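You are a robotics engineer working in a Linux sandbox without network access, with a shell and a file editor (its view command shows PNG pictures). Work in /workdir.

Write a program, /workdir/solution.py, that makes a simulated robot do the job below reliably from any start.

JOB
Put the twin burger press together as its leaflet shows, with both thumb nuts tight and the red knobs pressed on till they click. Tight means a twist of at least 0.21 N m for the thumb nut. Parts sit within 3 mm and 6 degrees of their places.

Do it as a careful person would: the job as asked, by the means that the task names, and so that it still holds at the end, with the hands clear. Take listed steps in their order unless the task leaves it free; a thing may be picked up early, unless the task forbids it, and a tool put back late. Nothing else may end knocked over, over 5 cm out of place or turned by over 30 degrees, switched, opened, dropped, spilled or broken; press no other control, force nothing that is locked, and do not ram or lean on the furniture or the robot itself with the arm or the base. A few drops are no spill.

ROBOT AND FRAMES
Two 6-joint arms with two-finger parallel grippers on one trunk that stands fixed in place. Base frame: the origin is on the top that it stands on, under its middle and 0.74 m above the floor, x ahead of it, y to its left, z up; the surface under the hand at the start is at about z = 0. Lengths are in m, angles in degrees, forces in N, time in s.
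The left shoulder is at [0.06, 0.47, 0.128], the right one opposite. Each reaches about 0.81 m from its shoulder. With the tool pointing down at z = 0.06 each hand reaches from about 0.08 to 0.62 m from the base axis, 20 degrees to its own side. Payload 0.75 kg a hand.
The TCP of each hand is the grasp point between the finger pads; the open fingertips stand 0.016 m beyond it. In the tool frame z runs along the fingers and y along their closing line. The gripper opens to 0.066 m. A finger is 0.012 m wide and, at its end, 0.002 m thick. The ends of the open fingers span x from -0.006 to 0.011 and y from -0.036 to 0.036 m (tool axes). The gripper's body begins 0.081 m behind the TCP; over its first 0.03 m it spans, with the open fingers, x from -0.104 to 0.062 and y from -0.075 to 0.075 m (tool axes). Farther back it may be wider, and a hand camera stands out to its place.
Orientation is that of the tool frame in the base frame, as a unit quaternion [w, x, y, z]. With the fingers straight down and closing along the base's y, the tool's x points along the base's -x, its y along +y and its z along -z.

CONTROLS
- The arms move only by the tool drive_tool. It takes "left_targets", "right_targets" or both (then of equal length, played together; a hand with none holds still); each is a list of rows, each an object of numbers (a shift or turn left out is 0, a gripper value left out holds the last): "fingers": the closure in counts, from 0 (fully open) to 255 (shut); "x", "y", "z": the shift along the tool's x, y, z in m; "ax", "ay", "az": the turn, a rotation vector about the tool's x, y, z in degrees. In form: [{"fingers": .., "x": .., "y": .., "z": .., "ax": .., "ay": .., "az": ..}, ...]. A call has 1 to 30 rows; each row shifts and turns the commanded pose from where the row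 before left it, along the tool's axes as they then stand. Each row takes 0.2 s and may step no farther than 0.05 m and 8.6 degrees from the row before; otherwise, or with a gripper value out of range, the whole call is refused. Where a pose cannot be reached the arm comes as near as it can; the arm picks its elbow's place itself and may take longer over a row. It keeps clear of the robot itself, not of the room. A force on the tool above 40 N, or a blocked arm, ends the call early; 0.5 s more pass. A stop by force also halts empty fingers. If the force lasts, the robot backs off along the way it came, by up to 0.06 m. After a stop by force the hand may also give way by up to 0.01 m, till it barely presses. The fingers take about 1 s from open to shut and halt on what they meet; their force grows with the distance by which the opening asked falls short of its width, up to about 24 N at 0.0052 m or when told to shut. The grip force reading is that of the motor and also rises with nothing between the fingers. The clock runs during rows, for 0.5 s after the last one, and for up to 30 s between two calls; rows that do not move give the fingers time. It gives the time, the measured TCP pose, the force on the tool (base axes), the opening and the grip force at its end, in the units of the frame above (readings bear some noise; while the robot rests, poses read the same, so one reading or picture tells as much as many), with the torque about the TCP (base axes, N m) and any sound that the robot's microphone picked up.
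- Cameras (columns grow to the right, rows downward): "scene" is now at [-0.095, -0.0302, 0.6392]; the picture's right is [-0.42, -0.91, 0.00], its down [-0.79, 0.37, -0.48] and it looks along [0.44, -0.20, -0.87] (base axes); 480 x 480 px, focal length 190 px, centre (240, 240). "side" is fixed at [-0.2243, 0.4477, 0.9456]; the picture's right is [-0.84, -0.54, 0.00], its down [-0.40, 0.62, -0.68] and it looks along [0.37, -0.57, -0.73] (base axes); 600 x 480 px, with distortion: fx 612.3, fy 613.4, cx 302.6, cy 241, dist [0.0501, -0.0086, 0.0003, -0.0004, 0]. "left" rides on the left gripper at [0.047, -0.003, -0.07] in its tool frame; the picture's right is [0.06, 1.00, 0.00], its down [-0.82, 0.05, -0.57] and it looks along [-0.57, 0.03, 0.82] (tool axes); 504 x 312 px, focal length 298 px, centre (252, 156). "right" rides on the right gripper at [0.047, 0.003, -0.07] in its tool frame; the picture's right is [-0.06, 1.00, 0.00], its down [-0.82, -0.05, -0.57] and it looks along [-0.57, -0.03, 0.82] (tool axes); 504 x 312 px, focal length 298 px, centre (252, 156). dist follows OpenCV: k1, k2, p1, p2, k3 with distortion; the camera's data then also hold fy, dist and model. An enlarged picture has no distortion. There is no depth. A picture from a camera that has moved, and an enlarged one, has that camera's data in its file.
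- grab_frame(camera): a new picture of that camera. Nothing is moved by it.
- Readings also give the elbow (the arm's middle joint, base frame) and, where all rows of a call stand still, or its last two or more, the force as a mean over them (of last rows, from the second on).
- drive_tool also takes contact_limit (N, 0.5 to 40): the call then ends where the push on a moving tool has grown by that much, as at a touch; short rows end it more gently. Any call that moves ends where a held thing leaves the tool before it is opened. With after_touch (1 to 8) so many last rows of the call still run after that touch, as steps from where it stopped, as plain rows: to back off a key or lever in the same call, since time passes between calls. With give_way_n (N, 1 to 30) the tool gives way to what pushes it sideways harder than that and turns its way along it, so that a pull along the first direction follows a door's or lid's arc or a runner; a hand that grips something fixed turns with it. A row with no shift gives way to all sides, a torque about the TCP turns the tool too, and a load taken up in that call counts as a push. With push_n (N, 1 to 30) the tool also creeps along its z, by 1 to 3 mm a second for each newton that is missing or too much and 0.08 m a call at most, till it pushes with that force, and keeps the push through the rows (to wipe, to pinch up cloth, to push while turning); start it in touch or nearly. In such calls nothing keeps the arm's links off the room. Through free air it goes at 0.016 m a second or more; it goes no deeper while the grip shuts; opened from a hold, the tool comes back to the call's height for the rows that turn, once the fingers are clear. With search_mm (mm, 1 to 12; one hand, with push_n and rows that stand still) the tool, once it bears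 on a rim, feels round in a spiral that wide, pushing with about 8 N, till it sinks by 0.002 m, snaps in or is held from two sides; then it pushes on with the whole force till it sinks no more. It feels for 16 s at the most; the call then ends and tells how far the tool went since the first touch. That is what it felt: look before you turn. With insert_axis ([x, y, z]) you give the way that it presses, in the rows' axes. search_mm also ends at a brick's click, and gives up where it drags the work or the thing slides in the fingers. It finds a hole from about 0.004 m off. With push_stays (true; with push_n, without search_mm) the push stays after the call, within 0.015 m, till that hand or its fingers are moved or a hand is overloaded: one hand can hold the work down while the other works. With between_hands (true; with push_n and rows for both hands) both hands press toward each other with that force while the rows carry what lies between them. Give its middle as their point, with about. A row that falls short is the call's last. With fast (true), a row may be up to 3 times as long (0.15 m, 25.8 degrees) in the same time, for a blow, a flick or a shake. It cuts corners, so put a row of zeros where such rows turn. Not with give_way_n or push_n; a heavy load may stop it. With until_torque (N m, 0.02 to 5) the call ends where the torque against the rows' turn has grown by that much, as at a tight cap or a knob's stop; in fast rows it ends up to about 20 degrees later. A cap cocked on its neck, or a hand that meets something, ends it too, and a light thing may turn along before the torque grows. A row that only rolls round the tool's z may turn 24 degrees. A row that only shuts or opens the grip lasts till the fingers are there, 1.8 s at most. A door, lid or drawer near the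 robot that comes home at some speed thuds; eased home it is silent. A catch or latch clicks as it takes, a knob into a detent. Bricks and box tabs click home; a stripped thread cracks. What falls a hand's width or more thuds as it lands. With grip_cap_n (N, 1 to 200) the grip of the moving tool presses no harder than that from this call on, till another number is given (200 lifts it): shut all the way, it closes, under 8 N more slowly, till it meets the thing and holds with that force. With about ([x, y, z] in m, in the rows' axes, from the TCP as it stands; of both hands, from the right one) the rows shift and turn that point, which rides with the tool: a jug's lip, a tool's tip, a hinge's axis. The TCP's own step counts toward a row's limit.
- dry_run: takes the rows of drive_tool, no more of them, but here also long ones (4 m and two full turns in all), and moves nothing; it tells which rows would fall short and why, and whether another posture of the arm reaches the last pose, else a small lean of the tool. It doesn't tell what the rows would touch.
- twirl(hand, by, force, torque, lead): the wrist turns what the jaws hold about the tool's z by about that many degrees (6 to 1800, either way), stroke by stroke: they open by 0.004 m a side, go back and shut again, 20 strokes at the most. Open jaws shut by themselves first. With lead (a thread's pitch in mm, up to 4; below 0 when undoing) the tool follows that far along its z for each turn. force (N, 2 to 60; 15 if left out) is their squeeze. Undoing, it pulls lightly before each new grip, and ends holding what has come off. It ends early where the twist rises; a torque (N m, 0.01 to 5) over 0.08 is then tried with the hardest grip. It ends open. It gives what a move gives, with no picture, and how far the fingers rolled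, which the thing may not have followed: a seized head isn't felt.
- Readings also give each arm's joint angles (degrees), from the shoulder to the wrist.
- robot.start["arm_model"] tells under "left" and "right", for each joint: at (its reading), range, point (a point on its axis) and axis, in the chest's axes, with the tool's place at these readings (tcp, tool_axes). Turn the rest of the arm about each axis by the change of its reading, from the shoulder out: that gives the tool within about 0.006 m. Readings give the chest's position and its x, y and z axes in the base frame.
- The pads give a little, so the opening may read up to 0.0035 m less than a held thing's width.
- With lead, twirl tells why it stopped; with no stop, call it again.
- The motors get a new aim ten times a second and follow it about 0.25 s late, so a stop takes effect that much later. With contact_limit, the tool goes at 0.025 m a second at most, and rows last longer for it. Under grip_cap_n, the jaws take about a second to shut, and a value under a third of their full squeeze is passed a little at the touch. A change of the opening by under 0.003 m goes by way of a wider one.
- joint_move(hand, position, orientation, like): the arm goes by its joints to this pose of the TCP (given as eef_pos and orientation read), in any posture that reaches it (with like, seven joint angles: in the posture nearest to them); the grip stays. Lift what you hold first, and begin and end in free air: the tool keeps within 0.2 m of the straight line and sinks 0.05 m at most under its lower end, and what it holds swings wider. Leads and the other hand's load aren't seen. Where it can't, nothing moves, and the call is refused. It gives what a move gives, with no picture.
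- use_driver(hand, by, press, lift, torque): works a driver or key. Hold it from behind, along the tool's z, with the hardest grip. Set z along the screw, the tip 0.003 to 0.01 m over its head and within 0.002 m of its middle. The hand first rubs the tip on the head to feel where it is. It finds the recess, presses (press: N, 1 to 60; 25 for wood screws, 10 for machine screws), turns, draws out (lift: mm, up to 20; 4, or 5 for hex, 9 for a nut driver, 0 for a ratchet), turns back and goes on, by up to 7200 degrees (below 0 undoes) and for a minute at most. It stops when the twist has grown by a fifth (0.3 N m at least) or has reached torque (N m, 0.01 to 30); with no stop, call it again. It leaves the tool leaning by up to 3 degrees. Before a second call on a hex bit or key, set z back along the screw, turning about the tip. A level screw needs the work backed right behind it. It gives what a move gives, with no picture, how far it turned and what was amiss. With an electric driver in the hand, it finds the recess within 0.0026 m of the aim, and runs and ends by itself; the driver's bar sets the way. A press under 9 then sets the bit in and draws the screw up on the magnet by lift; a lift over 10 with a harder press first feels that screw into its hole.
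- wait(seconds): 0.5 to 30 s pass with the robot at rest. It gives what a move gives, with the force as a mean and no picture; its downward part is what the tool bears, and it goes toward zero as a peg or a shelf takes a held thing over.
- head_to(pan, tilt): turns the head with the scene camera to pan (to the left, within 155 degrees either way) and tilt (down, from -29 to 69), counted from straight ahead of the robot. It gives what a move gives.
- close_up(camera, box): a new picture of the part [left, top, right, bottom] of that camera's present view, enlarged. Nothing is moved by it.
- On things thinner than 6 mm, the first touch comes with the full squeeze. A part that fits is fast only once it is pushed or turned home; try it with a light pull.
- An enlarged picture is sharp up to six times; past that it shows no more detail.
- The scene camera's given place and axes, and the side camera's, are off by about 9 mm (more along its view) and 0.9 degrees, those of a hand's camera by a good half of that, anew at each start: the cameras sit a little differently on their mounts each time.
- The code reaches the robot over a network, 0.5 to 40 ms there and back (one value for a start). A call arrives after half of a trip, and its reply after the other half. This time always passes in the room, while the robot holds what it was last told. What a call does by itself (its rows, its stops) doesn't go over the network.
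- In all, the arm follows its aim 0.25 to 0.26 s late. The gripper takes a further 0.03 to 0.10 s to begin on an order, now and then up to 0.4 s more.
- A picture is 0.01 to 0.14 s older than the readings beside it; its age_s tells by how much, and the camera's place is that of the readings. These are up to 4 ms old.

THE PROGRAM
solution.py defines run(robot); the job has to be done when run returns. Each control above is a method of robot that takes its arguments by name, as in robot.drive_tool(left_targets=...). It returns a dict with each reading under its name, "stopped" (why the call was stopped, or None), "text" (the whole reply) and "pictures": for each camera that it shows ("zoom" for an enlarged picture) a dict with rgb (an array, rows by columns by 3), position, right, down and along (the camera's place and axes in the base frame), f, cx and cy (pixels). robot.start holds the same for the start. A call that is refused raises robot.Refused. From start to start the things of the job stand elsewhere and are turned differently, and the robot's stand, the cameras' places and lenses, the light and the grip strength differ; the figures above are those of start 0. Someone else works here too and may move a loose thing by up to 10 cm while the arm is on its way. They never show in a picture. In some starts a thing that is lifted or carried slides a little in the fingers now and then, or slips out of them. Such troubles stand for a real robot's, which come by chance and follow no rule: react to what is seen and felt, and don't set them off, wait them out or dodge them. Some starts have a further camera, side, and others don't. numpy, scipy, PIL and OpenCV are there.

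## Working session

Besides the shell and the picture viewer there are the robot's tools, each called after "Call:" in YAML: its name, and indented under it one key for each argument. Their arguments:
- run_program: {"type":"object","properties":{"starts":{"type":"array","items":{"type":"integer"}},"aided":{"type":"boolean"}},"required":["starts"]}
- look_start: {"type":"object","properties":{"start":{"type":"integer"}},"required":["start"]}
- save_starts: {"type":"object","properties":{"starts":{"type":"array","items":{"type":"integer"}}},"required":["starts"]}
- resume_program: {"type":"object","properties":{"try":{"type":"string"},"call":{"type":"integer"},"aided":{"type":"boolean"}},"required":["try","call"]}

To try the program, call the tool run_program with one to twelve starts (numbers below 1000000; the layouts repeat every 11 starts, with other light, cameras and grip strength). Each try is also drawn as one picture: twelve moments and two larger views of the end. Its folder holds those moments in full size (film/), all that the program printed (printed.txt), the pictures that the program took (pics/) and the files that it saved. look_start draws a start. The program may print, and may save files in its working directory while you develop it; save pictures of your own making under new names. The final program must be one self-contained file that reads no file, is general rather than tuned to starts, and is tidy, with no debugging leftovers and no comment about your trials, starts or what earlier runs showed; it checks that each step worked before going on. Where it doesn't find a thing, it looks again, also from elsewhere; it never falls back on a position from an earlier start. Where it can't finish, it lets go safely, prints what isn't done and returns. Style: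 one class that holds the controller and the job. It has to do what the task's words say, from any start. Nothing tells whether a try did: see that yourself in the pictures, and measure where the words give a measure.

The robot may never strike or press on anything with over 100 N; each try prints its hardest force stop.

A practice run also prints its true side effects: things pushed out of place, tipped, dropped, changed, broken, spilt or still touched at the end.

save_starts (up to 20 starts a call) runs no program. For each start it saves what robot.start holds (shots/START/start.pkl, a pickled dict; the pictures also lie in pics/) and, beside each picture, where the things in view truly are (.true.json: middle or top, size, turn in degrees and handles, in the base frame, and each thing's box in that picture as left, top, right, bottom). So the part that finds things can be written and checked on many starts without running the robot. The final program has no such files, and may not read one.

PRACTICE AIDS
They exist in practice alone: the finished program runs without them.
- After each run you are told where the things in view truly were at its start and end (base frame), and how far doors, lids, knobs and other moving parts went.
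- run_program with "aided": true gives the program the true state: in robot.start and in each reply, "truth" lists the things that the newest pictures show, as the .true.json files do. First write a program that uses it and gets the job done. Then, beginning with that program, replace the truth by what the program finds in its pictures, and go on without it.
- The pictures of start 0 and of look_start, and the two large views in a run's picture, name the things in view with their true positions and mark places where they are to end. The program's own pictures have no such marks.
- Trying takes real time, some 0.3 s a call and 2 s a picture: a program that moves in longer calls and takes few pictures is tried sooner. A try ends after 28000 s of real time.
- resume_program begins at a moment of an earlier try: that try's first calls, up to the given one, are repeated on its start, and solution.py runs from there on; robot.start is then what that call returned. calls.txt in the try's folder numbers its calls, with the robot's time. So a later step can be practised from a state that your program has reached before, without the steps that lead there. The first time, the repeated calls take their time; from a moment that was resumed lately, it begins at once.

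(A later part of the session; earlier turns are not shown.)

```bash
cd /workdir; cat build.sh; wc -l src/*.py press.py; cat src/a_head.py
```

```text
cd /workdir && cat src/[a-z]_*.py > press.py && python3 -c "import press"
   245 src/a_head.py
   299 src/b_est.py
   145 src/c_find.py
   205 src/d_move.py
   474 src/e_job.py
  1368 press.py
  2736 total
"""Assembles the twin burger press with the right arm.

The head camera surveys the table. The hand camera then fits edge models of the parts to its
pictures, and one Kalman filter keeps the parts' poses together with the errors of the arm and of
the camera mounts. Lengths are in metres and angles in radians; the shape tables are in millimetres.
"""
import itertools
from types import SimpleNamespace

import cv2
import numpy as np
from scipy import ndimage
from scipy.spatial.transform import Rotation

MM, DEG = 1e-3, np.pi / 180
EX, EY, EZ = np.eye(3)


def pose(place=(0, 0, 0), turn=(0, 0, 0)):
    """The 4 x 4 pose with this origin and rotation vector."""
    result = np.eye(4)
    result[:3, :3] = cv2.Rodrigues(np.asarray(turn, float))[0]
    result[:3, 3] = place
    return result


def turn_of(frame):
    return Rotation.from_matrix(frame[:3, :3]).as_rotvec()


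def apply(frame, points):
    return np.asarray(points) @ frame[:3, :3].T + frame[:3, 3]


def inverse(frame):
    return np.linalg.inv(frame)


def unit(vectors):
    return vectors / (np.linalg.norm(vectors, axis=-1, keepdims=True) + 1e-12)


def wrap(angle, period=2 * np.pi):
    return (angle + period / 2) % period - period / 2


def heading(vector):
    return np.arctan2(vector[1], vector[0])


def twists(frame):
    """World twists (shift, turn) of unit shifts along and unit turns about a frame's axes."""
    axes, origin = frame[:3, :3], frame[:3, 3]
    return np.block([[axes, np.cross(origin, axes.T).T], [np.zeros((3, 3)), axes]])


# An edge is a list of samples: point, tangent, the normals of the two faces that meet there and the
# radius of its rounding. An edge with normals counts only where it is part of the outline.

def samples(points, tangents, first=(0, 0, 0), second=(0, 0, 0), rounding=0.):
    columns = np.broadcast_arrays(points * MM, tangents, first, second)
    return np.column_stack([*columns, np.full(len(points), rounding * MM)])


def rim(radius, z, x=0, facing=0, rounding=0.):
    angles = np.linspace(0, 2 * np.pi, int(20 + 2 * radius), endpoint=False)
    out = np.column_stack([np.cos(angles), np.sin(angles), 0 * angles])
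    points = (radius - rounding) * out + [x, 0, z - facing * rounding]
    return samples(points, np.cross(EZ, out), out * abs(facing), facing * EZ, rounding)


def line(start, end, first=(0, 0, 0), second=(0, 0, 0), rounding=0., step=4):
    start, end = np.array(start, float), np.array(end, float)
    count = max(3, int(np.linalg.norm(end - start) / step))
    return samples(np.linspace(start, end, count), unit(end - start), first, second, rounding)


def rod(radius, low, high, x=0):
    ends = (x, 0, low), (x, 0, high)
    return np.vstack([line(*ends, rounding=radius), line(*ends[::-1], rounding=radius)])


def border(half_x, half_y, z, facing=0, rounding=0.):
    sides = []
    for out, along, reach, span in (EX, EY, half_x, half_y), (EY, EX, half_y, half_x):
        for sign in 1, -1:
            middle = sign * out * (reach - rounding) + (z - facing * rounding) * EZ
            run = along * (span - rounding - 2)
            sides.append(line(middle - run, middle + run, sign * out * abs(facing), facing * EZ, rounding))
    return sides


def shape(edges, tubes=(), slab=None, **facts):
    """Each edge is matched as one feature. Tubes (x, radius, bore, low, high) and a slab (half x, half y,
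    height) are the solid parts."""
    features = np.concatenate([np.full(len(edge), number) for number, edge in enumerate(edges)])
    return SimpleNamespace(edges=np.vstack(edges), features=features, tubes=np.reshape(tubes, (-1, 5)) * MM,
                           slab=None if slab is None else np.array(slab) * MM, **facts)


def finger(side):
    """The outline of a fingertip as the hand camera sees it, drawn at an opening of twice HALF_GAP."""
    strokes = np.array([[[-9.6, 2.1, -6.3], [-1.9, 0, 14.8]], [[-0.6, -0.15, 15.8], [7.6, -0.05, 15.9]],
                        [[9.05, 3.4, 12], [11.85, 10.25, -2.8]]])
    return np.vstack([line(*stroke, step=1.1) for stroke in (strokes + HALF_GAP * EY) * [1, side, 1]])


HALF_GAP = 10
SEATS, POSTS = (-36, 36), (-88, 88)
SHAPES = {
    "fingers": shape([finger(1), finger(-1)]),
    "base": shape(
        border(104.85, 44.8, 16.85, 1, 2.55)
        + [np.vstack([rim(30.5, 17.4, x), rim(32.1, 22.85, x), rim(34.2, 22.85, x)]) for x in SEATS]
        + [np.vstack([rim(8.05, 80.25, x), rim(3, 102.3, x), rod(7.95, 30, 76, x), rod(3.95, 84, 99, x)])
           for x in POSTS],
        [(x, 34.5, 31, 17, 22) for x in SEATS] + [(x, 8, 0, 17, 80) for x in POSTS]
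        + [(x, 3.7, 0, 80, 101.5) for x in POSTS], (103.8, 43.8, 16)),
    "ring": shape([np.vstack([rim(29.75, 32.05), rim(27, 31), rim(27, 1.2), rod(30.15, 3, 29)])],
                  [(0, 30, 27, 0, 31)]),
    "disc": shape([np.vstack([rim(26.2, 10.1, 0, 1, 2.1), rim(26.2, -0.1, 0, -1, 2.1)])], [(0, 25.6, 0, 0.6, 9.4)]),
    "plunger": shape([np.vstack([rim(26.3, 16), rim(26.3, 0.1, 0, -1, 2)]),
                      np.vstack([rod(6, 22, 78), rim(6.05, 80.9, 0, 1), rod(4, 83, 92), rim(2.8, 94.6)])],
                     [(0, 25.8, 0, 1, 16), (0, 6, 0, 16, 80), (0, 3.8, 0, 80, 93)]),
    "bridge": shape(border(101.95, 13.85, 9.75) + [rim(6.8, 9.75, x) for x in SEATS]
                    + [rim(4.65, 9.75, x) for x in POSTS], slab=(102, 14, 10)),
    "nut": shape([np.vstack([rim(14.55, 15.05), rim(4.15, 15.05), rim(14.3, 4.3, 0, -1)])],
                 [(0, 14.3, 4.2, 4.5, 15), (0, 10, 4.2, 0, 4.5)]),
    "knob": shape([np.vstack([rim(15.8, 23.85, 0, 1, 3.3), rim(15.8, 12.9, 0, -1, 1.5), rim(9.7, 0, 0, -1)])],
                  [(0, 15.3, 0, 13.5, 22), (0, 9.7, 0, 0, 13.5)]),
}

# How each kind shows from above: its colour, the height of the face that has it, and that face's
# size as a radius or as half length and half width.
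FACES = {"base": ("green", 17, (105, 45)), "bridge": ("pale", 10, (102, 14)), "plunger": ("pale", 13, 26),
         "disc": ("pale", 10, 26), "ring": ("pale", 32, 28.5), "nut": ("dark", 12, 15), "knob": ("red", 19, 16)}

# The parts in the leaflet's order. On the part: the width that the fingers hold, its height, the
# height of the fingertips and how far ahead of the tool's axis it is held. The most that the hand may
# lean with it. For its underside, above the table: where it must pass into a narrow fit, the depth to
# which the hand brings it and where it rests. Its distance from the press's middle, and the kind of
# part that it goes into or onto where that is loose itself.
HANDLING = {kind: SimpleNamespace(**dict(zip(
    ("width", "height", "grip", "ahead", "lean", "gates", "depth", "rest", "pitch", "mate"), row)))
    for kind, row in {
        "ring": (60, 32, 15, 3, 18, (23,), 17, 17, 36, None),
        "disc": (52, 10, 4.2, 3, 3, (49,), 45.2, 17, 36, "ring"),
        "plunger": (12, 95, 66, 3, 18, (49,), 27, 27, 36, "ring"),
        "bridge": (28, 10, 2.5, 3, 18, (121.5, 108), 80, 80, 0, None),
        "nut": (29.5, 15, 6.5, 3, 12, (102.3,), 98.5, 90, 88, None),
        "knob": (32, 26, 13, 3, 6, (121.5,), 115, 111.5, 36, "plunger")}.items()}
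STEPS = [(kind, side) for kind, handling in HANDLING.items() for side in ((1, -1) if handling.pitch else (0,))]

# The nuts' thread pitch in mm; the twist that is tight and that aimed at, in N m; the push of a touch, in N.
THREAD, TIGHT, TWIST, TOUCH = 1.25, 0.21, 0.3, 5

# The share of its edges that a newly found thing must show.
CERTAIN = {"base": 0.55, "ring": 0.62, "disc": 0.62, "plunger": 0.45, "bridge": 0.75, "nut": 0.7, "knob": 0.76}

# Doubts about a pose: sideways and upward in mm, tilt and turn in degrees.
LYING, NUDGED, SLID, ASKEW = (8, 0.05, 0.05, 4), (0.8, 0, 0, 0.5), (2, 2, 3, 3), (6, 6, 10, 8)

SHOULDER = np.array([0.06, -0.47, 0.128])
LINKS = np.array([SHOULDER, [0, 0, 0], [0.05955, 0, 0.3], [0, 0, 0.3], [0, 0, 0], [0, 0, 0]])
AXES = np.array([EZ, EY, EY, EZ, EY, EZ])
TOOL_LENGTH, TIP, OPEN = 0.2, 0.016, 0.066
STILL = {"z": 0.}
MOUNT = pose([0.0473, 0.0028, -0.07], np.array([-26.88, -28.52, 90.17]) * DEG)

# The outline of one finger in the tool's frame, with y counted outward from its pad.
FINGER = np.array([[-26, 6.7, -52], [-1.55, -0.15, 15.8], [8.55, -0.05, 15.9], [8.3, 1.7, 15.9], [15.2, 18.2, -20],
                   [25.8, 6.8, -46.7], [22, 34, -50]])

# The joints' limits, and how far each must be led to overcome its friction.
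LIMITS = np.array([[-170, -100, 24, -170, 12, -170], [170, 66, 172, 170, 122, 170]]) * DEG
FRICTION = np.array([0.13, 0.8, 0.36, 0.16, 0.22, 0.18]) * DEG

# Balls (x, y, z, radius) that enclose a finger, with y counted from its pad, and the rest of the hand.
FINGER_BALLS = np.array([[0.5, 1.5, 14, 2], [6.5, 1.5, 14, 2], [-2, 4.5, 3, 4], [7, 4.5, 3, 4], [-4, 8, -12, 7],
                         [7, 8, -12, 7], [-8, 13, -30, 11], [9, 13, -30, 11], [-12, 18, -55, 15], [12, 18, -55, 15]])
HAND_BALLS = np.array([[x, y, -97, 17] for x in (-25, 10) for y in (-60, -30, 0, 30, 60)]
                      + [[47, 0, -77, 16], [-80, 0, -106, 27], [-55, 0, -115, 25], [0, 0, -135, 36], [0, 0, -195, 36]])

# The robot's own shoulder and neck: x, y, radius and height.
COLUMNS = np.array([[0.06, -0.47, 0.07, 0.17], [-0.06, -0.47, 0.055, 0.09], [0, 0, 0.048, 0.04], [-0.01, 0, 0.035, 0.7]])

# Where the filter's state keeps the errors of the arm's joints and of the two cameras' mounts.
# Six entries for each thing follow.
JOINTS, HAND_CAMERA, HEAD_CAMERA = slice(0, 6), slice(6, 12), slice(12, 18)

# The map of the table: rows run along x and columns along y.
CELL = 1.5 * MM
MAP_X, MAP_Y = np.arange(-0.12, 0.70, CELL), np.arange(-0.76, 0.32, CELL)
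GRID = np.dstack(np.meshgrid(MAP_X, MAP_Y, 0, indexing="ij"))
WORK_AREA = (abs(GRID[..., 0] - 0.28) < 0.36) & (GRID[..., 1] < 0.24)
VOXEL = 4 * CELL


def chain(joints):
    """The frames of the arm's six joints and of the tool; joints may be a stack of postures."""
    joints = np.asarray(joints)
    frame, frames = np.eye(4), []
    for link, axis, angle in zip(LINKS, AXES, np.moveaxis(joints, -1, 0)):
        step = np.tile(pose(link), angle.shape + (1, 1))
        i, j = (0, 1) if axis[2] else (2, 0)
        step[..., i, i] = step[..., j, j] = np.cos(angle)
        step[..., j, i], step[..., i, j] = np.sin(angle), -np.sin(angle)
        frame = frame @ step
        frames.append(frame)
    return frames + [frame @ pose(TOOL_LENGTH * EZ)]


def solve_arm(tool):
    """The elbow-up posture for a tool pose, or for a stack of them; stretched where out of reach."""
    wrist = tool[..., :3, 3] - TOOL_LENGTH * tool[..., :3, 2] - SHOULDER
    upper, fore, crank = np.linalg.norm(LINKS[2]), LINKS[3, 2], np.arctan2(LINKS[2, 0], LINKS[2, 2])
    waist, out = np.arctan2(wrist[..., 1], wrist[..., 0]), np.hypot(wrist[..., 0], wrist[..., 1])
    bend = np.arccos(np.clip((out ** 2 + wrist[..., 2] ** 2 - upper ** 2 - fore ** 2) / (2 * upper * fore), -1, 1))
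    pitch = np.arctan2(out, wrist[..., 2]) - np.arctan2(fore * np.sin(bend), upper + fore * np.cos(bend))
    arm = np.stack([waist, pitch - crank, bend + crank], -1)
    forearm = chain(np.concatenate([arm, 0 * arm], -1))[2]
    rest = np.swapaxes(forearm[..., :3, :3], -1, -2) @ tool[..., :3, :3]
    hand = [np.arctan2(rest[..., 1, 2], rest[..., 0, 2]), np.arccos(np.clip(rest[..., 2, 2], -1, 1)),
            np.arctan2(rest[..., 2, 1], -rest[..., 2, 0])]
    return np.concatenate([arm, np.stack(hand, -1)], -1)


def blend(start, end, count):
    """Poses on the straight way from one to another, the first left out."""
    turn = turn_of(inverse(start) @ end)
    return np.array([pose((end - start)[:3, 3] * share) @ start @ pose(turn=turn * share)
                     for share in np.arange(1, count + 1) / count])


def pointing(place, yaw, lean=0., local=(0, 0, 0)):
    """The tool pose, fingers down, that has its point local at this place; a lean tips them along the yaw."""
    return pose(place, yaw * EZ) @ pose(turn=(np.pi - lean) * EY) @ pose(-np.asarray(local))


def sample(image, points):
    """Interpolated values of an image at points given as (column, row)."""
    points = np.asarray(points, np.float32)
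    return cv2.remap(image, points[..., 0], points[..., 1], cv2.INTER_LINEAR)
```

```bash
cd /workdir; cat src/b_est.py
```

```text
class PressAssembler:
    def __init__(self, robot):
        self.robot = robot
        self.reading = robot.start
        self.errors = np.zeros(HEAD_CAMERA.stop)
        self.covariance = np.diag(np.r_[np.array([2, 1, 0.6, 4, 1.8, 1.8]) * DEG, [5 * MM] * 3, [0.6 * DEG] * 3,
                                        [10 * MM] * 3, [1 * DEG] * 3] ** 2)
        self.things = []
        self.fingers = self.add("fingers")
        self.put(self.fingers, "hand", self.where("hand"), (0.1, 0.1, 0.1, 0.1))
        self.seen_from = self.posture()
        self.aim, self.sense, self.lag = self.tool_reading(), np.zeros(6), np.zeros(6)
        self.heard = ""
        self.wall, self.first_survey, self.clutter, self.room = -0.6, None, None, None
        self.base = self.add("base")
        self.parts = [self.add(kind) for kind in FACES for step in STEPS if step[0] == kind]
        self.fitted = {}

    def call(self, control, **arguments):
        reply = getattr(self.robot, control)(**arguments)
        if "right_eef_pos" in reply:
            self.reading = reply
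        self.heard += str(reply.get("heard", ""))
        return reply

    # ---- what the robot believes ----

    def tool_reading(self, hand="right"):
        w, x, y, z = self.reading[hand + "_orientation"]
        return pose(self.reading[hand + "_eef_pos"], Rotation.from_quat([x, y, z, w]).as_rotvec())

    def posture(self):
        return solve_arm(self.tool_reading())

    def hand(self, joints=None):
        """The tool's true pose at these joint readings, and its twists by the filter's state."""
        joints = self.posture() if joints is None else joints
        frames = chain(joints + self.errors[JOINTS])
        slopes = np.zeros((6, len(self.covariance)))
        slopes[:, JOINTS] = np.column_stack([twists(f)[:, 3:] @ axis for f, axis in zip(frames, AXES)])
        return frames[-1], slopes

    def frame(self, thing, joints=None):
        """A thing's pose in the world, and its twists. It rests on the table, on a thing or in the hand."""
        if thing is None:
            return np.eye(4), np.zeros((6, len(self.covariance)))
        if thing == "hand":
            return self.hand(joints)
        carrier, slopes = self.frame(thing.carrier, joints)
        frame = carrier @ thing.pose
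        slopes[:, thing.slot] += twists(frame)
        return frame, slopes

    def where(self, thing):
        return self.frame(thing)[0]

    def camera(self, picture):
        if picture.joints is None:
            frame, slopes, slot = picture.given, self.frame(None)[1], HEAD_CAMERA
        else:
            (frame, slopes), slot = self.hand(picture.joints), HAND_CAMERA
            frame = frame @ MOUNT
        frame = frame @ pose(*self.errors[slot].reshape(2, 3))
        slopes[:, slot] += twists(frame)
        return frame, slopes

    def add(self, kind):
        size = len(self.covariance)
        self.covariance = np.pad(self.covariance, (0, 6))
        thing = SimpleNamespace(kind=kind, shape=SHAPES[kind], slot=slice(size, size + 6), carrier=None, pose=None,
                                last_seen=None)
        self.things.append(thing)
        return thing

    def put(self, thing, carrier, frame, spread):
        """Believes a thing to be at this world pose from now on, riding on the carrier."""
        thing.carrier, thing.pose = carrier, inverse(self.where(carrier)) @ frame
        self.covariance[thing.slot] = self.covariance[:, thing.slot] = 0
        self.loosen(thing, spread)

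    def forget(self, thing):
        if thing.pose is not None:
            thing.last_seen, thing.carrier, thing.pose = self.where(thing), None, None

    def known(self):
        """The base and the parts, as far as their poses are known."""
        return [thing for thing in [self.base] + self.parts
                if thing.pose is not None and (thing.carrier is not self.base or self.base.pose is not None)]

    def held(self):
        return next((part for part in self.parts if part.carrier == "hand"), None)

    def loosen(self, thing, spread):
        """Adds doubt to a pose: sideways and upward in mm, then tilt and turn in degrees."""
        side, up, tilt, spin = spread
        doubt = np.array([side * MM, side * MM, up * MM, tilt * DEG, tilt * DEG, spin * DEG])
        self.covariance[thing.slot, thing.slot] += np.diag(doubt ** 2 + 1e-12)

    def beliefs(self):
        return self.errors.copy(), [thing.pose for thing in self.things]

    def believe(self, beliefs, change=None):
        errors, poses = beliefs
        change = np.zeros(len(self.covariance)) if change is None else change
        self.errors = errors + change[:len(errors)]
        for thing, old in zip(self.things, poses):
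            thing.pose = None if old is None else old @ pose(*change[thing.slot].reshape(2, 3))

    # ---- fitting edge models to pictures ----

    def develop(self, shot, from_hand):
        """A picture with its colour gradients and the posture in which it was taken."""
        rgb = np.sqrt(np.asarray(shot["rgb"], np.float32) * 255)
        smooth = cv2.GaussianBlur(rgb, (0, 0), 0.9)
        dx, dy = (cv2.Scharr(smooth, -1, *order) / 32 for order in ((1, 0), (0, 1)))
        noise = 0.3 + 0.8 * np.median(np.sqrt((dx * dx + dy * dy).sum(2)))
        dx, dy = dx / noise, dy / noise
        grain = np.dstack([(dx * dx - dy * dy).sum(2), (2 * dx * dy).sum(2)])
        given = pose(shot["position"], Rotation.from_matrix(
            np.column_stack([shot["right"], shot["down"], shot["along"]])).as_rotvec())
        return SimpleNamespace(
            rgb=np.asarray(shot["rgb"]), given=given, focal=shot["f"], size=np.array(rgb.shape[1::-1]),
            centre=np.array([shot["cx"], shot["cy"]]) - 0.5, opening=self.opening(),
            joints=self.posture() if from_hand else None, slopes=(dx, dy),
            grain=grain / (np.linalg.norm(grain, axis=2, keepdims=True) + 12))

    @staticmethod
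    def project(picture, camera, points):
        local = apply(inverse(camera), points)
        return picture.centre + picture.focal * local[..., :2] / np.maximum(local[..., 2:], 0.004)

    def open_view(self, picture):
        """A mask: 2 where the view is open, 1 where the fingers cover it and 0 along the picture's edge."""
        mask = np.full(picture.size[::-1] - 6, 2, np.uint8)
        if picture.joints is not None:
            camera = inverse(self.hand(picture.joints)[0]) @ self.camera(picture)[0]
            for side in 1, -1:
                corners = (FINGER * MM + picture.opening / 2 * EY) * [1, side, 1]
                hull = cv2.convexHull(self.project(picture, camera, corners).astype(np.int32) - 3)
                cv2.fillConvexPoly(mask, hull, 1)
                cv2.polylines(mask, [hull], True, 1, int(picture.focal / 40) + 1)
        return np.pad(mask, 3)

    @staticmethod
    def blocked(solid, starts, eye, margin):
        """Which sight lines from these points to the eye pass through the solid grown by the margin."""
        ways = eye - starts + 1e-9

        def between(axis, low, high):
            ends = (np.array([[low - margin], [high + margin]]) - starts[:, axis]) / ways[:, axis]
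            return ends.min(0), ends.max(0)

        def within(x, radius):
            offset, square = starts[:, :2] - [x, 0], (ways[:, :2] ** 2).sum(1)
            middle = -(offset * ways[:, :2]).sum(1) / square
            half = np.sqrt(np.maximum(middle ** 2 - ((offset ** 2).sum(1) - radius ** 2) / square, 0))
            return middle - half, middle + half

        def overlap(*spans):
            return np.max([s[0] for s in spans], 0).clip(0), np.min([s[1] for s in spans], 0).clip(None, 1)

        hit = np.zeros(len(starts), bool)
        for x, radius, bore, low, high in solid.tubes:
            enter, leave = overlap(within(x, radius + margin), between(2, low, high))
            first, last = within(x, max(bore - margin, 0) if bore else 0)
            hit |= (enter < leave) & ((enter < first) | (leave > last))
        if solid.slab is not None:
            x, y, z = solid.slab
            enter, leave = overlap(between(0, -x, x), between(1, -y, y), between(2, 0, z))
            hit |= enter < leave
        return hit

    def outline(self, picture, thing, mask):
        """The thing's visible edge samples in the picture, and how the state moves each across its edge."""
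        camera, camera_slopes = self.camera(picture)
        frame, thing_slopes = self.frame(thing, picture.joints)
        points, tangents, first, second, rounding = np.split(thing.shape.edges, [3, 6, 9, 12], 1)
        if thing.kind == "fingers":
            points = points + np.sign(points * EY) * (picture.opening / 2 - HALF_GAP * MM)
        across = unit(np.cross(tangents, apply(inverse(frame), camera[:3, 3]) - points))
        across[(across * (first + second)).sum(1) < 0] *= -1
        seen = ((across * first).sum(1) >= 0) & ((across * second).sum(1) >= 0)
        points, across = apply(frame, points + rounding * across), across @ frame[:3, :3].T
        pixels = self.project(picture, camera, points)
        seen &= sample(mask, pixels[None])[0] > (thing.kind != "fingers")
        for other in self.known():
            if seen.any():
                local = inverse(self.frame(other, picture.joints)[0])
                margin = -0.4 * MM if other is thing else 0.8 * MM
                seen[seen] = ~self.blocked(other.shape, apply(local, points[seen]), apply(local, camera[:3, 3]), margin)
        points, across, pixels = points[seen], across[seen], pixels[seen]
        normals = across @ camera[:3, :2]
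        depths = (points - camera[:3, 3]) @ camera[:3, 2]
        return SimpleNamespace(
            pixels=pixels, normals=unit(normals), scale=depths * np.linalg.norm(normals, axis=1) / picture.focal,
            slopes=np.hstack([across, np.cross(points, across)]) @ (thing_slopes - camera_slopes),
            features=thing.shape.features[seen])

    @staticmethod
    def nearest_edges(picture, outline, reach):
        """For each sample, the offset of the best edge within reach along its normal, and its weight."""
        normals = outline.normals[:, None]
        reach = np.maximum(reach / outline.scale, 1.5)[:, None]
        steps = np.arange(-np.ceil(reach.max()) - 1, np.ceil(reach.max()) + 1.1, 0.5)
        dx, dy = (sample(slope, outline.pixels[:, None] + steps[:, None] * normals) for slope in picture.slopes)
        across = np.linalg.norm(dx * normals[..., :1] + dy * normals[..., 1:], axis=-1)
        along = np.linalg.norm(dy * normals[..., :1] - dx * normals[..., 1:], axis=-1)
        before, here, after = across[:, :-2], across[:, 1:-1], across[:, 2:]
        offsets = steps[1:-1] + 0.25 * (before - after) / np.minimum(before - 2 * here + after, -1e-6)
        clear = (here - 1.5 * along[:, 1:-1] - 0.7).clip(0) * (here >= before) * (here > after) * (abs(offsets) < reach)
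        weights = clear / (clear + 2)
        best = np.arange(len(reach)), (weights * np.exp(-1.5 * (steps[1:-1] / reach) ** 2)).argmax(1)
        return offsets[best].clip(-99, 99) * outline.scale, weights[best]

    @staticmethod
    def best_shifts(picture, outline, reach, groups):
        """Shifts each group of samples as a whole to where it meets most edges; gives offsets and weights."""
        scale, count = np.median(outline.scale), int(np.clip(reach / MM, 6, 20))
        field = cv2.GaussianBlur(picture.grain, (0, 0), 0.6 * reach / count / scale)
        steps = np.linspace(-1, 1, 2 * count + 1) * reach / scale
        shifts = np.dstack(np.meshgrid(steps, steps)).reshape(-1, 2)
        shifts = shifts[np.linalg.norm(shifts, axis=1) <= steps[-1]]
        x, y = outline.normals.T
        met = np.einsum("nsk,nk->ns", sample(field, outline.pixels[:, None] + shifts),
                        np.column_stack([x * x - y * y, 2 * x * y]))
        offsets, weights = np.zeros((2, len(x)))
        for members in (groups == group for group in np.unique(groups)):
            score = met[members].mean(0) * (1 - 0.2 * (shifts ** 2).sum(1) / steps[-1] ** 2)
            offsets[members] = outline.normals[members] @ shifts[score.argmax()] * outline.scale[members]
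            weights[members] = np.clip(3 * score.max(), 0, 1) * min(1, 30 / members.sum(), members.sum() / 12)
        return offsets, weights

    def match(self, pictures, thing, reach):
        """Moves the beliefs to where the thing's edges show, each sought up to reach from where it is expected.

        Returns the share of the expected edges that show, and the covariance that goes with the result.
        """
        start, change = self.beliefs(), np.zeros(len(self.covariance))
        stages = [("whole", reach)]
        stages += [("features", window * MM) for window in (14, 10, 7, 5, 3.5, 2.5) if window * MM < reach / 2]
        stages += [("samples", window * MM) for window in (1.6, 1.2, 0.9, 0.7, 0.5, 0.5)]
        masks = [self.open_view(picture) for picture in pictures]
        for stage, window in stages:
            rows, found = [], np.zeros((2, 8))
            for picture, mask in zip(pictures, masks):
                outline = self.outline(picture, thing, mask)
                if len(outline.scale) < 6:
                    continue
                if stage == "samples":
                    offsets, weights = self.nearest_edges(picture, outline, window)
                    found += [np.bincount(outline.features, hits, 8) for hits in (weights > 0.25, None)]
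                else:
                    offsets, weights = self.best_shifts(picture, outline, window, outline.features * (stage != "whole"))
                noise = np.hypot(0.4 * MM if stage == "samples" else window / 5, 1.5 * outline.scale)
                rows.append((outline.slopes, offsets + outline.slopes @ change, weights / noise ** 2,
                             np.maximum(window / 4, outline.scale)))
            if not rows:
                return 0, self.covariance
            slopes, offsets, weights, slack = (np.concatenate(column) for column in zip(*rows))
            trust = weights
            for _ in range(4):
                information = slopes.T @ (slopes * trust[:, None])
                posterior = np.linalg.solve(np.eye(len(change)) + self.covariance @ information, self.covariance)
                change = posterior @ (slopes.T @ (trust * offsets))
                trust = weights / (1 + ((offsets - slopes @ change) / slack) ** 2)
            self.believe(start, change)
        counts = np.minimum(found[1], 25)
        share = (counts * found[0] / np.maximum(found[1], 1)).sum() / max(counts.sum(), 20)
        return share, (posterior + posterior.T) / 2

    def fit(self, pictures, thing, reach, enough=0.65):
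        """Takes over the match if the thing shows enough of its edges, and tells whether it did."""
        start = self.beliefs()
        share, covariance = self.match(pictures, thing, reach)
        if share >= enough:
            self.covariance = covariance
        else:
            self.believe(start)
        return share >= enough

    def follow_up(self, pictures, thing, *doubts):
        """Fits a thing that may have moved, with one doubt after the other till it shows."""
        for doubt in doubts:
            covariance = self.covariance.copy()
            self.loosen(thing, doubt)
            if self.fit(pictures, thing, (2.5 + 2 * doubt[0]) * MM):
                return True
            self.covariance = covariance
        return False

    def guess(self, pictures, thing, carrier, frames, doubt, enough=0.7):
        """Fits the thing from the first of these world poses at which it shows; it is forgotten if none does."""
        for frame in frames:
            self.put(thing, carrier, frame, doubt)
            if self.fit(pictures, thing, (2.5 + 2 * doubt[0]) * MM, enough):
                return True
        self.forget(thing)
        return False
```

```bash
cd /workdir; cat src/c_find.py src/d_move.py
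```

```text
    # ---- finding things on the table ----

    def table_view(self, pictures):
        """Pictures from one viewpoint laid onto the map, and how much each cell shows of each colour."""
        colours, covered = np.ones(GRID.shape, np.float32), np.zeros(GRID.shape[:2], bool)
        for picture in sorted(pictures, key=lambda picture: picture.focal):
            camera = self.camera(picture)[0]
            pixels = self.project(picture, camera, GRID)
            inside = sample(self.open_view(picture), pixels) == 2
            colours[inside] = sample(cv2.GaussianBlur(picture.rgb, (0, 0), 0.8), pixels)[inside]
            covered |= inside
        r, g, b = np.log(colours + 6).transpose(2, 0, 1)
        tones = np.stack([r - g, g - b, g])
        wooden = covered & (abs(tones[0] - 0.3) < 0.2) & (tones[1] > 0.25) & (g > 4)
        warmth, yellow, light = tones - (np.median(tones[:, wooden], 1)[:, None, None] if wooden.any() else 0)
        hue, grey = warmth - 0.55 * yellow, -1.27 * warmth - 2.34 * yellow

        def ramp(values, low, high):
            return (np.clip((values - low) / (high - low), 0, 1) * covered).astype(np.float32)

        plain = ramp(abs(hue), 0.3, 0.15)
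        return SimpleNamespace(
            eye=camera[:3, 3], covered=covered, light=light, red=ramp(hue, 0.3, 0.6), green=ramp(-hue, 0.08, 0.18),
            pale=plain * ramp(grey, 0.2, 0.65) * ramp(light, -0.6, -0.4), dark=plain * ramp(light, -0.45, -0.65),
            wood=plain * ramp(abs(grey), 0.65, 0.4) * ramp(light, -1.1, -0.8))

    @staticmethod
    def sightings(view, kind):
        """Poses at which the view shows a face of this kind with table around it, the likeliest first."""
        colour, height, size = FACES[kind]
        growth = view.eye[2] / (view.eye[2] - height * MM)
        span = np.arange(-(half := int((np.max(size) + 20) * MM * growth / CELL)), half + 1) * CELL / growth / MM
        x, y = np.meshgrid(span, span, indexing="ij")
        best, yaws, table = np.zeros((3, *view.covered.shape), np.float32)
        for yaw in np.arange(0, np.pi, 4 * DEG) if np.ndim(size) else [0]:
            if np.ndim(size):
                along, across = x * np.cos(yaw) + y * np.sin(yaw), y * np.cos(yaw) - x * np.sin(yaw)
                gap = np.maximum(abs(along) - size[0], abs(across) - size[1])
            else:
                gap = abs(np.hypot(x, y) - size) - 3 if kind == "ring" else np.hypot(x, y) - size
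            face, margin = ((cells / cells.sum()).astype(np.float32) for cells in (gap < -1.2, abs(gap - 7) < 4))
            score = cv2.filter2D(getattr(view, colour), -1, face - margin, borderType=cv2.BORDER_CONSTANT)
            better = score > best
            best[better], yaws[better] = score[better], yaw
            table[better] = cv2.filter2D(view.wood, -1, margin)[better]
        peaks = (best == cv2.dilate(best, np.ones((21, 21)))) & (table > 0.3) & WORK_AREA
        peaks &= best > (0.25 if kind in ("ring", "base") else 0.42)
        peaks &= cv2.blur(np.float32(view.covered), (int(1.2 * half),) * 2) > 0.9
        if kind in ("disc", "plunger"):
            detail = cv2.blur(abs(cv2.Laplacian(cv2.GaussianBlur(view.light, (0, 0), 1), -1)), (20, 20))
            peaks &= (detail > 0.006) == (kind == "plunger")
        peaks = sorted(map(tuple, np.argwhere(peaks)), key=lambda peak: -best[peak])[:6]
        return [pose((view.eye + (GRID[peak] - view.eye) / growth) * [1, 1, 0], yaws[peak] * EZ) for peak in peaks]

    def missing(self):
        return [thing for thing in [self.base] + self.parts if thing.pose is None]

    def find(self, pictures):
        """Seeks the missing things anywhere on the table in these pictures; True if none is left."""
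        view, sightings = self.table_view(pictures), {}
        for thing in self.missing():
            if thing.kind not in sightings:
                sightings[thing.kind] = self.sightings(view, thing.kind)
            while thing.pose is None and sightings[thing.kind]:
                frame = sightings[thing.kind].pop(0)
                if thing.last_seen is not None and frame[:3, 0] @ thing.last_seen[:3, 0] < 0:
                    frame = frame @ pose(turn=np.pi * EZ)
                cell = tuple(((frame[:3, 3] - GRID[0, 0]) / CELL)[:2].astype(int))
                foreign = thing.last_seen is not None and self.clutter is not None and self.clutter[cell]
                if self.distance_to_things(frame[:3, 3] + 5 * MM * EZ) > 10 * MM and not foreign:
                    self.put(thing, None, frame, LYING)
                    if not self.fit(pictures, thing, 8 * MM, CERTAIN[thing.kind]):
                        thing.pose = None
        return not self.missing()

    def covered_by(self, thing, eye, margin):
        """The cells of the map that a thing hides from this eye."""
        frame = self.where(thing)
        cells = np.linalg.norm(GRID - frame[:3, 3], axis=-1) < 0.25
        cells[cells] = self.blocked(thing.shape, apply(inverse(frame), GRID[cells]), apply(inverse(frame), eye), margin)
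        return cells

    def table_unchanged(self):
        """Forgets the things in whose place the head now sees bare table; True if there is none.

        The rings mirror the table and are left to the hand camera.
        """
        view = self.table_view(self.head_pictures(1, 1))
        gone = [thing for thing in self.known() if thing.carrier is None and thing.kind != "ring"
                and (view.wood - getattr(view, FACES[thing.kind][0]))[self.covered_by(thing, view.eye, 0)].mean() > 0.6]
        for thing in gone:
            self.forget(thing)
        return not gone

    def zoom(self, camera, picture, pixels, margin):
        """An enlarged picture round these pixels, with a margin given in pixels."""
        middle, half = (pixels.max(0) + pixels.min(0)) / 2, np.ptp(pixels, axis=0) / 2 + margin
        half = picture.size / 2 * np.clip((2 * half / picture.size).max(), 0.25, 1)
        middle = np.clip(middle, half, picture.size - half)
        reply = self.call("close_up", camera=camera, box=np.r_[middle - half, middle + half].tolist())
        return self.develop(reply["pictures"]["zoom"], camera == "right")

    def head_pictures(self, rows=2, columns=3):
        """The work area seen from the head, in enlarged tiles."""
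        xs, ys = np.linspace(-0.05, 0.6, rows + 1), np.linspace(-0.66, 0.22, columns + 1)
        tiles = [list(itertools.product(xs[i:i + 2], ys[j:j + 2], [0])) for i, j in np.ndindex(rows, columns)]
        overview = self.first_survey[0]
        return [self.zoom("scene", overview, self.project(overview, self.camera(overview)[0], tile), 3) for tile in tiles]

    def hand_pictures(self, *things):
        """A picture from the hand, and enlarged ones of those of the things that are small in it."""
        moved = abs(self.posture() - self.seen_from)
        self.covariance[JOINTS, JOINTS] += np.diag((0.004 * moved + 0.002 * moved[:3].max() + 0.03 * DEG) ** 2)
        self.seen_from = self.posture()
        pictures = [self.develop(self.call("grab_frame", camera="right")["pictures"]["right"], True)]
        for thing in things:
            pixels = self.outline(pictures[0], thing, self.open_view(pictures[0])).pixels
            if len(pixels) and (np.ptp(pixels, axis=0) < 0.6 * pictures[0].size).all():
                pictures.append(self.zoom("right", pictures[0], pixels, 20))
        return pictures

    def map_room(self):
        """From the survey: the wall beside the table, and the distance to whatever else stands on it."""
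        view = self.table_view(self.first_survey)
        x, y = GRID[..., 0], GRID[..., 1]
        self.wall = MAP_Y[np.argmax(view.wood[abs(MAP_X - 0.38) < 0.15].mean(0) > 0.35)] - 0.015
        if self.clutter is None:
            self.clutter = view.covered & (view.wood < 0.3) & (x > 0.08) & (y > self.wall + 0.035)
            self.clutter &= np.hypot(x - SHOULDER[0], y - SHOULDER[1]) > 0.17
        for thing in self.known():
            if thing.carrier is None:
                self.clutter &= ~self.covered_by(thing, view.eye, 10 * MM)
        clutter = ndimage.binary_opening(self.clutter, iterations=3)
        clutter = ndimage.binary_fill_holes(np.pad(clutter, ((0, 1), (0, 0)), constant_values=True))[:-1]
        patches, _ = ndimage.label(clutter)
        leaflets = clutter & (np.bincount(patches.ravel())[patches] * CELL ** 2 > 0.008) & (x > 0.42)
        ceiling = np.where(leaflets, 0.012 + 2.1 * CELL * np.cumsum(leaflets, 0), 1)[::4, ::4]
        floor, filled, layers = GRID[::4, ::4], clutter[::4, ::4], []
        for height in np.arange(0, 0.36, VOXEL):
            shadow = view.eye + (floor - view.eye) * view.eye[2] / (view.eye[2] - height)
            cells = (shadow - GRID[0, 0])[..., :2].transpose(2, 0, 1) / CELL
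            filled = filled & ndimage.map_coordinates(clutter, cells, order=0, mode="nearest")
            layers.append(filled & (height < np.minimum(ceiling, 0.275)))
        self.room = (ndimage.distance_transform_edt(~np.dstack(layers)) - 0.5) * VOXEL

    # ---- keeping clear ----

    def distance_to_things(self, points, ignore=()):
        nearest = np.ones(np.shape(points)[:-1])
        for thing in self.known():
            if thing.carrier == "hand" or any(thing is other for other in ignore):
                continue
            x, y, z = np.moveaxis(apply(inverse(self.where(thing)), points), -1, 0)
            gaps = [(np.hypot(x - middle, y) - radius, abs(z - (low + high) / 2) - (high - low) / 2)
                    for middle, radius, _, low, high in thing.shape.tubes]
            if thing.shape.slab is not None:
                half_x, half_y, height = thing.shape.slab
                gaps.append((np.maximum(abs(x) - half_x, abs(y) - half_y), abs(z - height / 2) - height / 2))
            for side, up in gaps:
                nearest = np.minimum(nearest, np.hypot(np.maximum(side, 0), np.maximum(up, 0))
                                     + np.minimum(np.maximum(side, up), 0))
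        return nearest

    def distance_to_room(self, points):
        nearest = points[..., 1] - self.wall
        if self.room is not None:
            cells = np.moveaxis((points - GRID[0, 0]) / VOXEL, -1, 0)
            nearest = np.minimum(nearest, ndimage.map_coordinates(self.room, cells, order=1, mode="nearest"))
        for x, y, radius, height in COLUMNS:
            side = np.hypot(points[..., 0] - x, points[..., 1] - y) - radius
            nearest = np.minimum(nearest, np.maximum(side, points[..., 2] - height))
        return nearest

    def clearance(self, postures, opening, ignore=(), load=None):
        """The room that the arm has in each of a stack of postures, as a share of what is comfortable."""
        frames = chain(postures)
        balls = [(FINGER_BALLS * MM + [0, opening / 2, 0, 0]) * [1, side, 1, 1] for side in (1, -1)] + [HAND_BALLS * MM]
        comfort = [0.008 if z > -5 else 0.014 for z in FINGER_BALLS[:, 2]] * 2 + [0.022] * len(HAND_BALLS)
        if load is not None:
            edge = load.shape.edges[::7, :3]
            edge = apply(load.pose, np.vstack([edge, edge * [1, 1, 0]]))
            balls, comfort = balls + [np.pad(edge, ((0, 0), (0, 1)))], comfort + [0.02] * len(edge)
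        balls = np.vstack(balls)
        points = balls[:, :3] @ np.swapaxes(frames[6][..., :3, :3], -1, -2) + frames[6][..., None, :3, 3]
        gaps = np.minimum(self.distance_to_things(points, ignore), self.distance_to_room(points)) - balls[:, 3]
        floor = np.where(balls[:, 3] > 0.005, points[..., 2] - balls[:, 3], 1)
        back = (frames[1] @ pose(0.3 * EZ))[..., 1, 3] - 0.045 - self.wall
        bounds = np.minimum(postures - LIMITS[0], LIMITS[1] - postures).min(-1) / (3 * DEG)
        return np.minimum.reduce([(np.minimum(gaps, floor) / comfort).min(-1), back / 0.015, bounds])

    def choose(self, tools, costs, opening, retreat, ignore=(), load=None):
        """The cheapest of these tool poses that the arm has room for, also when backed off by the retreats.

        A pose that the robot refuses makes those like it dearer.
        """
        tools = np.array(tools)
        ways = np.repeat(tools[:, None], 4, 1)
        ways[..., :3, 3] += np.linspace(0, 1, 4)[:, None] * np.reshape(retreat, (-1, 1, 3))
        room = self.clearance(solve_arm(ways), opening, ignore, load).min(1)
        costs = np.where(room > -0.15, costs + 12 * (1 - room.clip(None, 1)) ** 2, np.inf)
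        marks = tools[:, :3] @ np.array([[0, 0, -0.2, 1], [0.025, 0, -0.1, 1]]).T
        for _ in range(min(30, np.isfinite(costs).sum())):
            index = costs.argmin()
            if self.reachable(ways[index, [3, 0]]):
                return tools[index]
            costs += 2 * np.exp(-((marks - marks[index]) ** 2).sum((1, 2)) / 0.04 ** 2)
            costs[index] = np.inf
        return None

    def reachable(self, tools):
        """Whether the robot's own guard lets the arm into these poses."""
        here, postures = self.posture(), solve_arm(tools) - self.errors[JOINTS]
        way = chain(np.vstack([np.linspace(here, postures[0], 5)[1:], postures[1:]]))[-1]
        return "fall short" not in self.call("dry_run", right_targets=self.rows(self.aim, way))["text"]

    # ---- moving ----

    @staticmethod
    def rows(start, tools):
        steps = inverse(np.concatenate([[start], tools[:-1]])) @ tools
        return [dict(zip(("x", "y", "z", "ax", "ay", "az"), np.r_[step[:3, 3], turn_of(step) / DEG].tolist()))
                for step in steps]

    def drive(self, rows, **options):
        """Plays rows on the right arm; a call that is cut short is a setback."""
        reply = self.call("drive_tool", right_targets=rows, **options)
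        if reply["stopped"] or "out of reach" in reply["text"] or options:
            self.restart_aim()
        if reply["stopped"]:
            raise RuntimeError(f"the arm stopped: {reply['stopped']}")

    def restart_aim(self):
        self.aim, self.sense, self.lag = self.tool_reading(), np.zeros(6), np.zeros(6)

    def follow(self, postures):
        """Leads the joints through these true postures, each ahead by its friction."""
        postures, aims = np.array(postures) - self.errors[JOINTS], [self.aim]
        for step, posture in zip(np.diff(postures, axis=0, prepend=[self.posture()]), postures):
            self.sense = np.where(abs(step) > 0.02 * DEG, np.sign(step), self.sense)
            aim = chain(posture + self.lag + FRICTION * self.sense)[-1]
            change = inverse(aims[-1]) @ aim
            count = max(np.linalg.norm(change[:3, 3]) / 0.048, np.linalg.norm(turn_of(change)) / (8.4 * DEG))
            aims.extend(blend(aims[-1], aim, int(count) + 1))
        rows, self.aim = self.rows(self.aim, np.array(aims[1:])) + [STILL] * 2, aims[-1]
        for first in range(0, len(rows), 30):
            self.drive(rows[first:first + 30])
        self.lag = solve_arm(self.aim) - self.posture() - FRICTION * self.sense
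        if abs(self.posture() - postures[-1]).max() > 7 * DEG:
            self.restart_aim()
            raise RuntimeError("the arm did not get where it was sent")

    def relax(self):
        """Stops leading the joints, so that the tool stays where it is even when it is shaken."""
        self.sense = np.zeros(6)
        self.follow([self.posture() + self.errors[JOINTS]])

    def slide(self, tool, step=0.008):
        """Moves the tool straight to a pose, easing in and out."""
        here = self.where("hand")
        change = inverse(here) @ tool
        count = int(max(np.linalg.norm(change[:3, 3]) / step, np.linalg.norm(turn_of(change)) / (4 * DEG))) + 1
        self.follow(solve_arm(blend(here, tool, 2 * count)[[*range(0, 2 * count, 2), -1]]))

    def lift_to(self, tool):
        """Slides to a pose, and again if the tool stays well below it."""
        for _ in range(3):
            self.slide(tool)
            if (tool - self.where("hand"))[2, 3] < 5 * MM:
                break

    def rise(self, height):
        self.lift_to(pose(height * EZ) @ self.where("hand"))

    def pressing(self):
        return self.reading.get("right_mean force", self.reading["right_contact_force"])[2] > TOUCH

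    def creep(self, tool, step, up=EZ):
        """Lowers the tool to a pose in short steps, aiming afresh at each, till it is there or bears on something.

        Returns the way that is left.
        """
        gap = (self.where("hand") - tool)[:3, 3] @ up
        for _ in range(int(gap / step) + 5):
            if gap < 0.7 * MM:
                break
            stride = min(gap, step)
            self.slide(pose((gap - stride) * up) @ tool, 0.0025)
            before, gap = gap, (self.where("hand") - tool)[:3, 3] @ up
            if self.pressing() and before - gap < 0.5 * stride:
                break
        return gap

    def travel(self, tool):
        """Moves to a pose by the shortest way that clears everything, with whatever the hand holds."""
        ends = np.array([self.where("hand"), tool])
        outward = unit((ends[:, :3, 3] - SHOULDER) * [1, 1, 0])
        ways = []
        for rise, *shifts in itertools.product((0, 0.03, 0.06, 0.1, 0.15), (0, 0.08, -0.08), (0, 0.08, -0.08)):
            vias = ends.copy()
            vias[:, :3, 3] += outward * np.array(shifts)[:, None]
            vias[:, 2, 3] = np.maximum(ends[:, 2, 3], ends[:, 2, 3].mean() + rise if rise else 0)
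            ways.append(solve_arm(np.array([ends[0], *vias, ends[1]])))
        ways = np.array(ways)
        legs = np.linspace(ways[:, :-1], ways[:, 1:], 12, axis=2)
        room = self.clearance(legs, self.opening(), load=self.held()).clip(None, 1.5)
        lengths = np.linalg.norm(np.diff(chain(legs)[-1][..., :3, 3], axis=2), axis=-1).sum(2)
        lengths += 0.05 * abs(np.diff(ways[..., 5]))
        crowding = np.maximum(1.5 - room, 0) ** 2 + 30 * np.maximum(0.4 - room, 0)
        way = ways[(lengths * (1 + 6 * crowding.mean(2))).sum(1).argmin()]
        tools = chain(way)[-1]
        spans = np.maximum(np.linalg.norm(np.diff(tools[:, :3, 3], axis=0), axis=1) / 0.028,
                           abs(np.diff(way, axis=0)).max(1) / (7 * DEG)) + 1e-6
        marks = np.r_[0, np.cumsum(spans)]
        shares = np.linspace(0, 1, int(marks[-1] * 1.3) + 4)[1:]
        shares = marks[-1] * (shares - 0.1 * np.sin(2 * np.pi * shares))
        self.follow(np.column_stack([np.interp(shares, marks, joint) for joint in way.T]))

    def trim(self, tool, local, tolerance, lever=0.):
        """Brings the tool's point local over where this pose has it, with the joints that have least friction.

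        With a lever, the turn about the upright counts as much as it shifts a point that far out.
        """
        light = [0, 4, 5] if lever else [0, 4]
        for _ in range(7):
            here, slopes = self.hand()
            point = apply(here, local)
            miss = np.r_[(apply(tool, local) - point)[:2], lever * turn_of(tool @ inverse(here))[2]]
            if np.linalg.norm(miss) < tolerance:
                break
            shifts = slopes[:3, light] + np.cross(slopes[3:, light].T, point).T
            change = np.zeros(6)
            change[light] = 0.8 * np.linalg.lstsq(np.vstack([shifts[:2], lever * slopes[5, light]]), miss, rcond=1e-2)[0]
            change[abs(change) < 0.035 * DEG] = 0
            self.follow([self.posture() + self.errors[JOINTS] + change])

    def roll(self, angle, **options):
        """Turns the wrist alone; gives the twist that then holds against it, or None if that stopped it."""
        count = int(abs(angle) / (23 * DEG)) + 1
        self.aim, self.sense[5] = self.aim @ pose(turn=angle * EZ), np.sign(angle)
        rows = [{"az": angle / DEG / count}] * count + [STILL] * 2
        if self.call("drive_tool", right_targets=rows, **options)["stopped"]:
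            return self.restart_aim()
        return -np.sign(angle) * self.tool_reading()[:3, 2] @ self.reading["right_ft_torque"]

    def grip(self, opening):
        self.drive([{"fingers": int(np.clip(255 * (1 - opening / OPEN), 0, 255))}, STILL])

    def opening(self):
        return self.reading["right_grip_width"]
```

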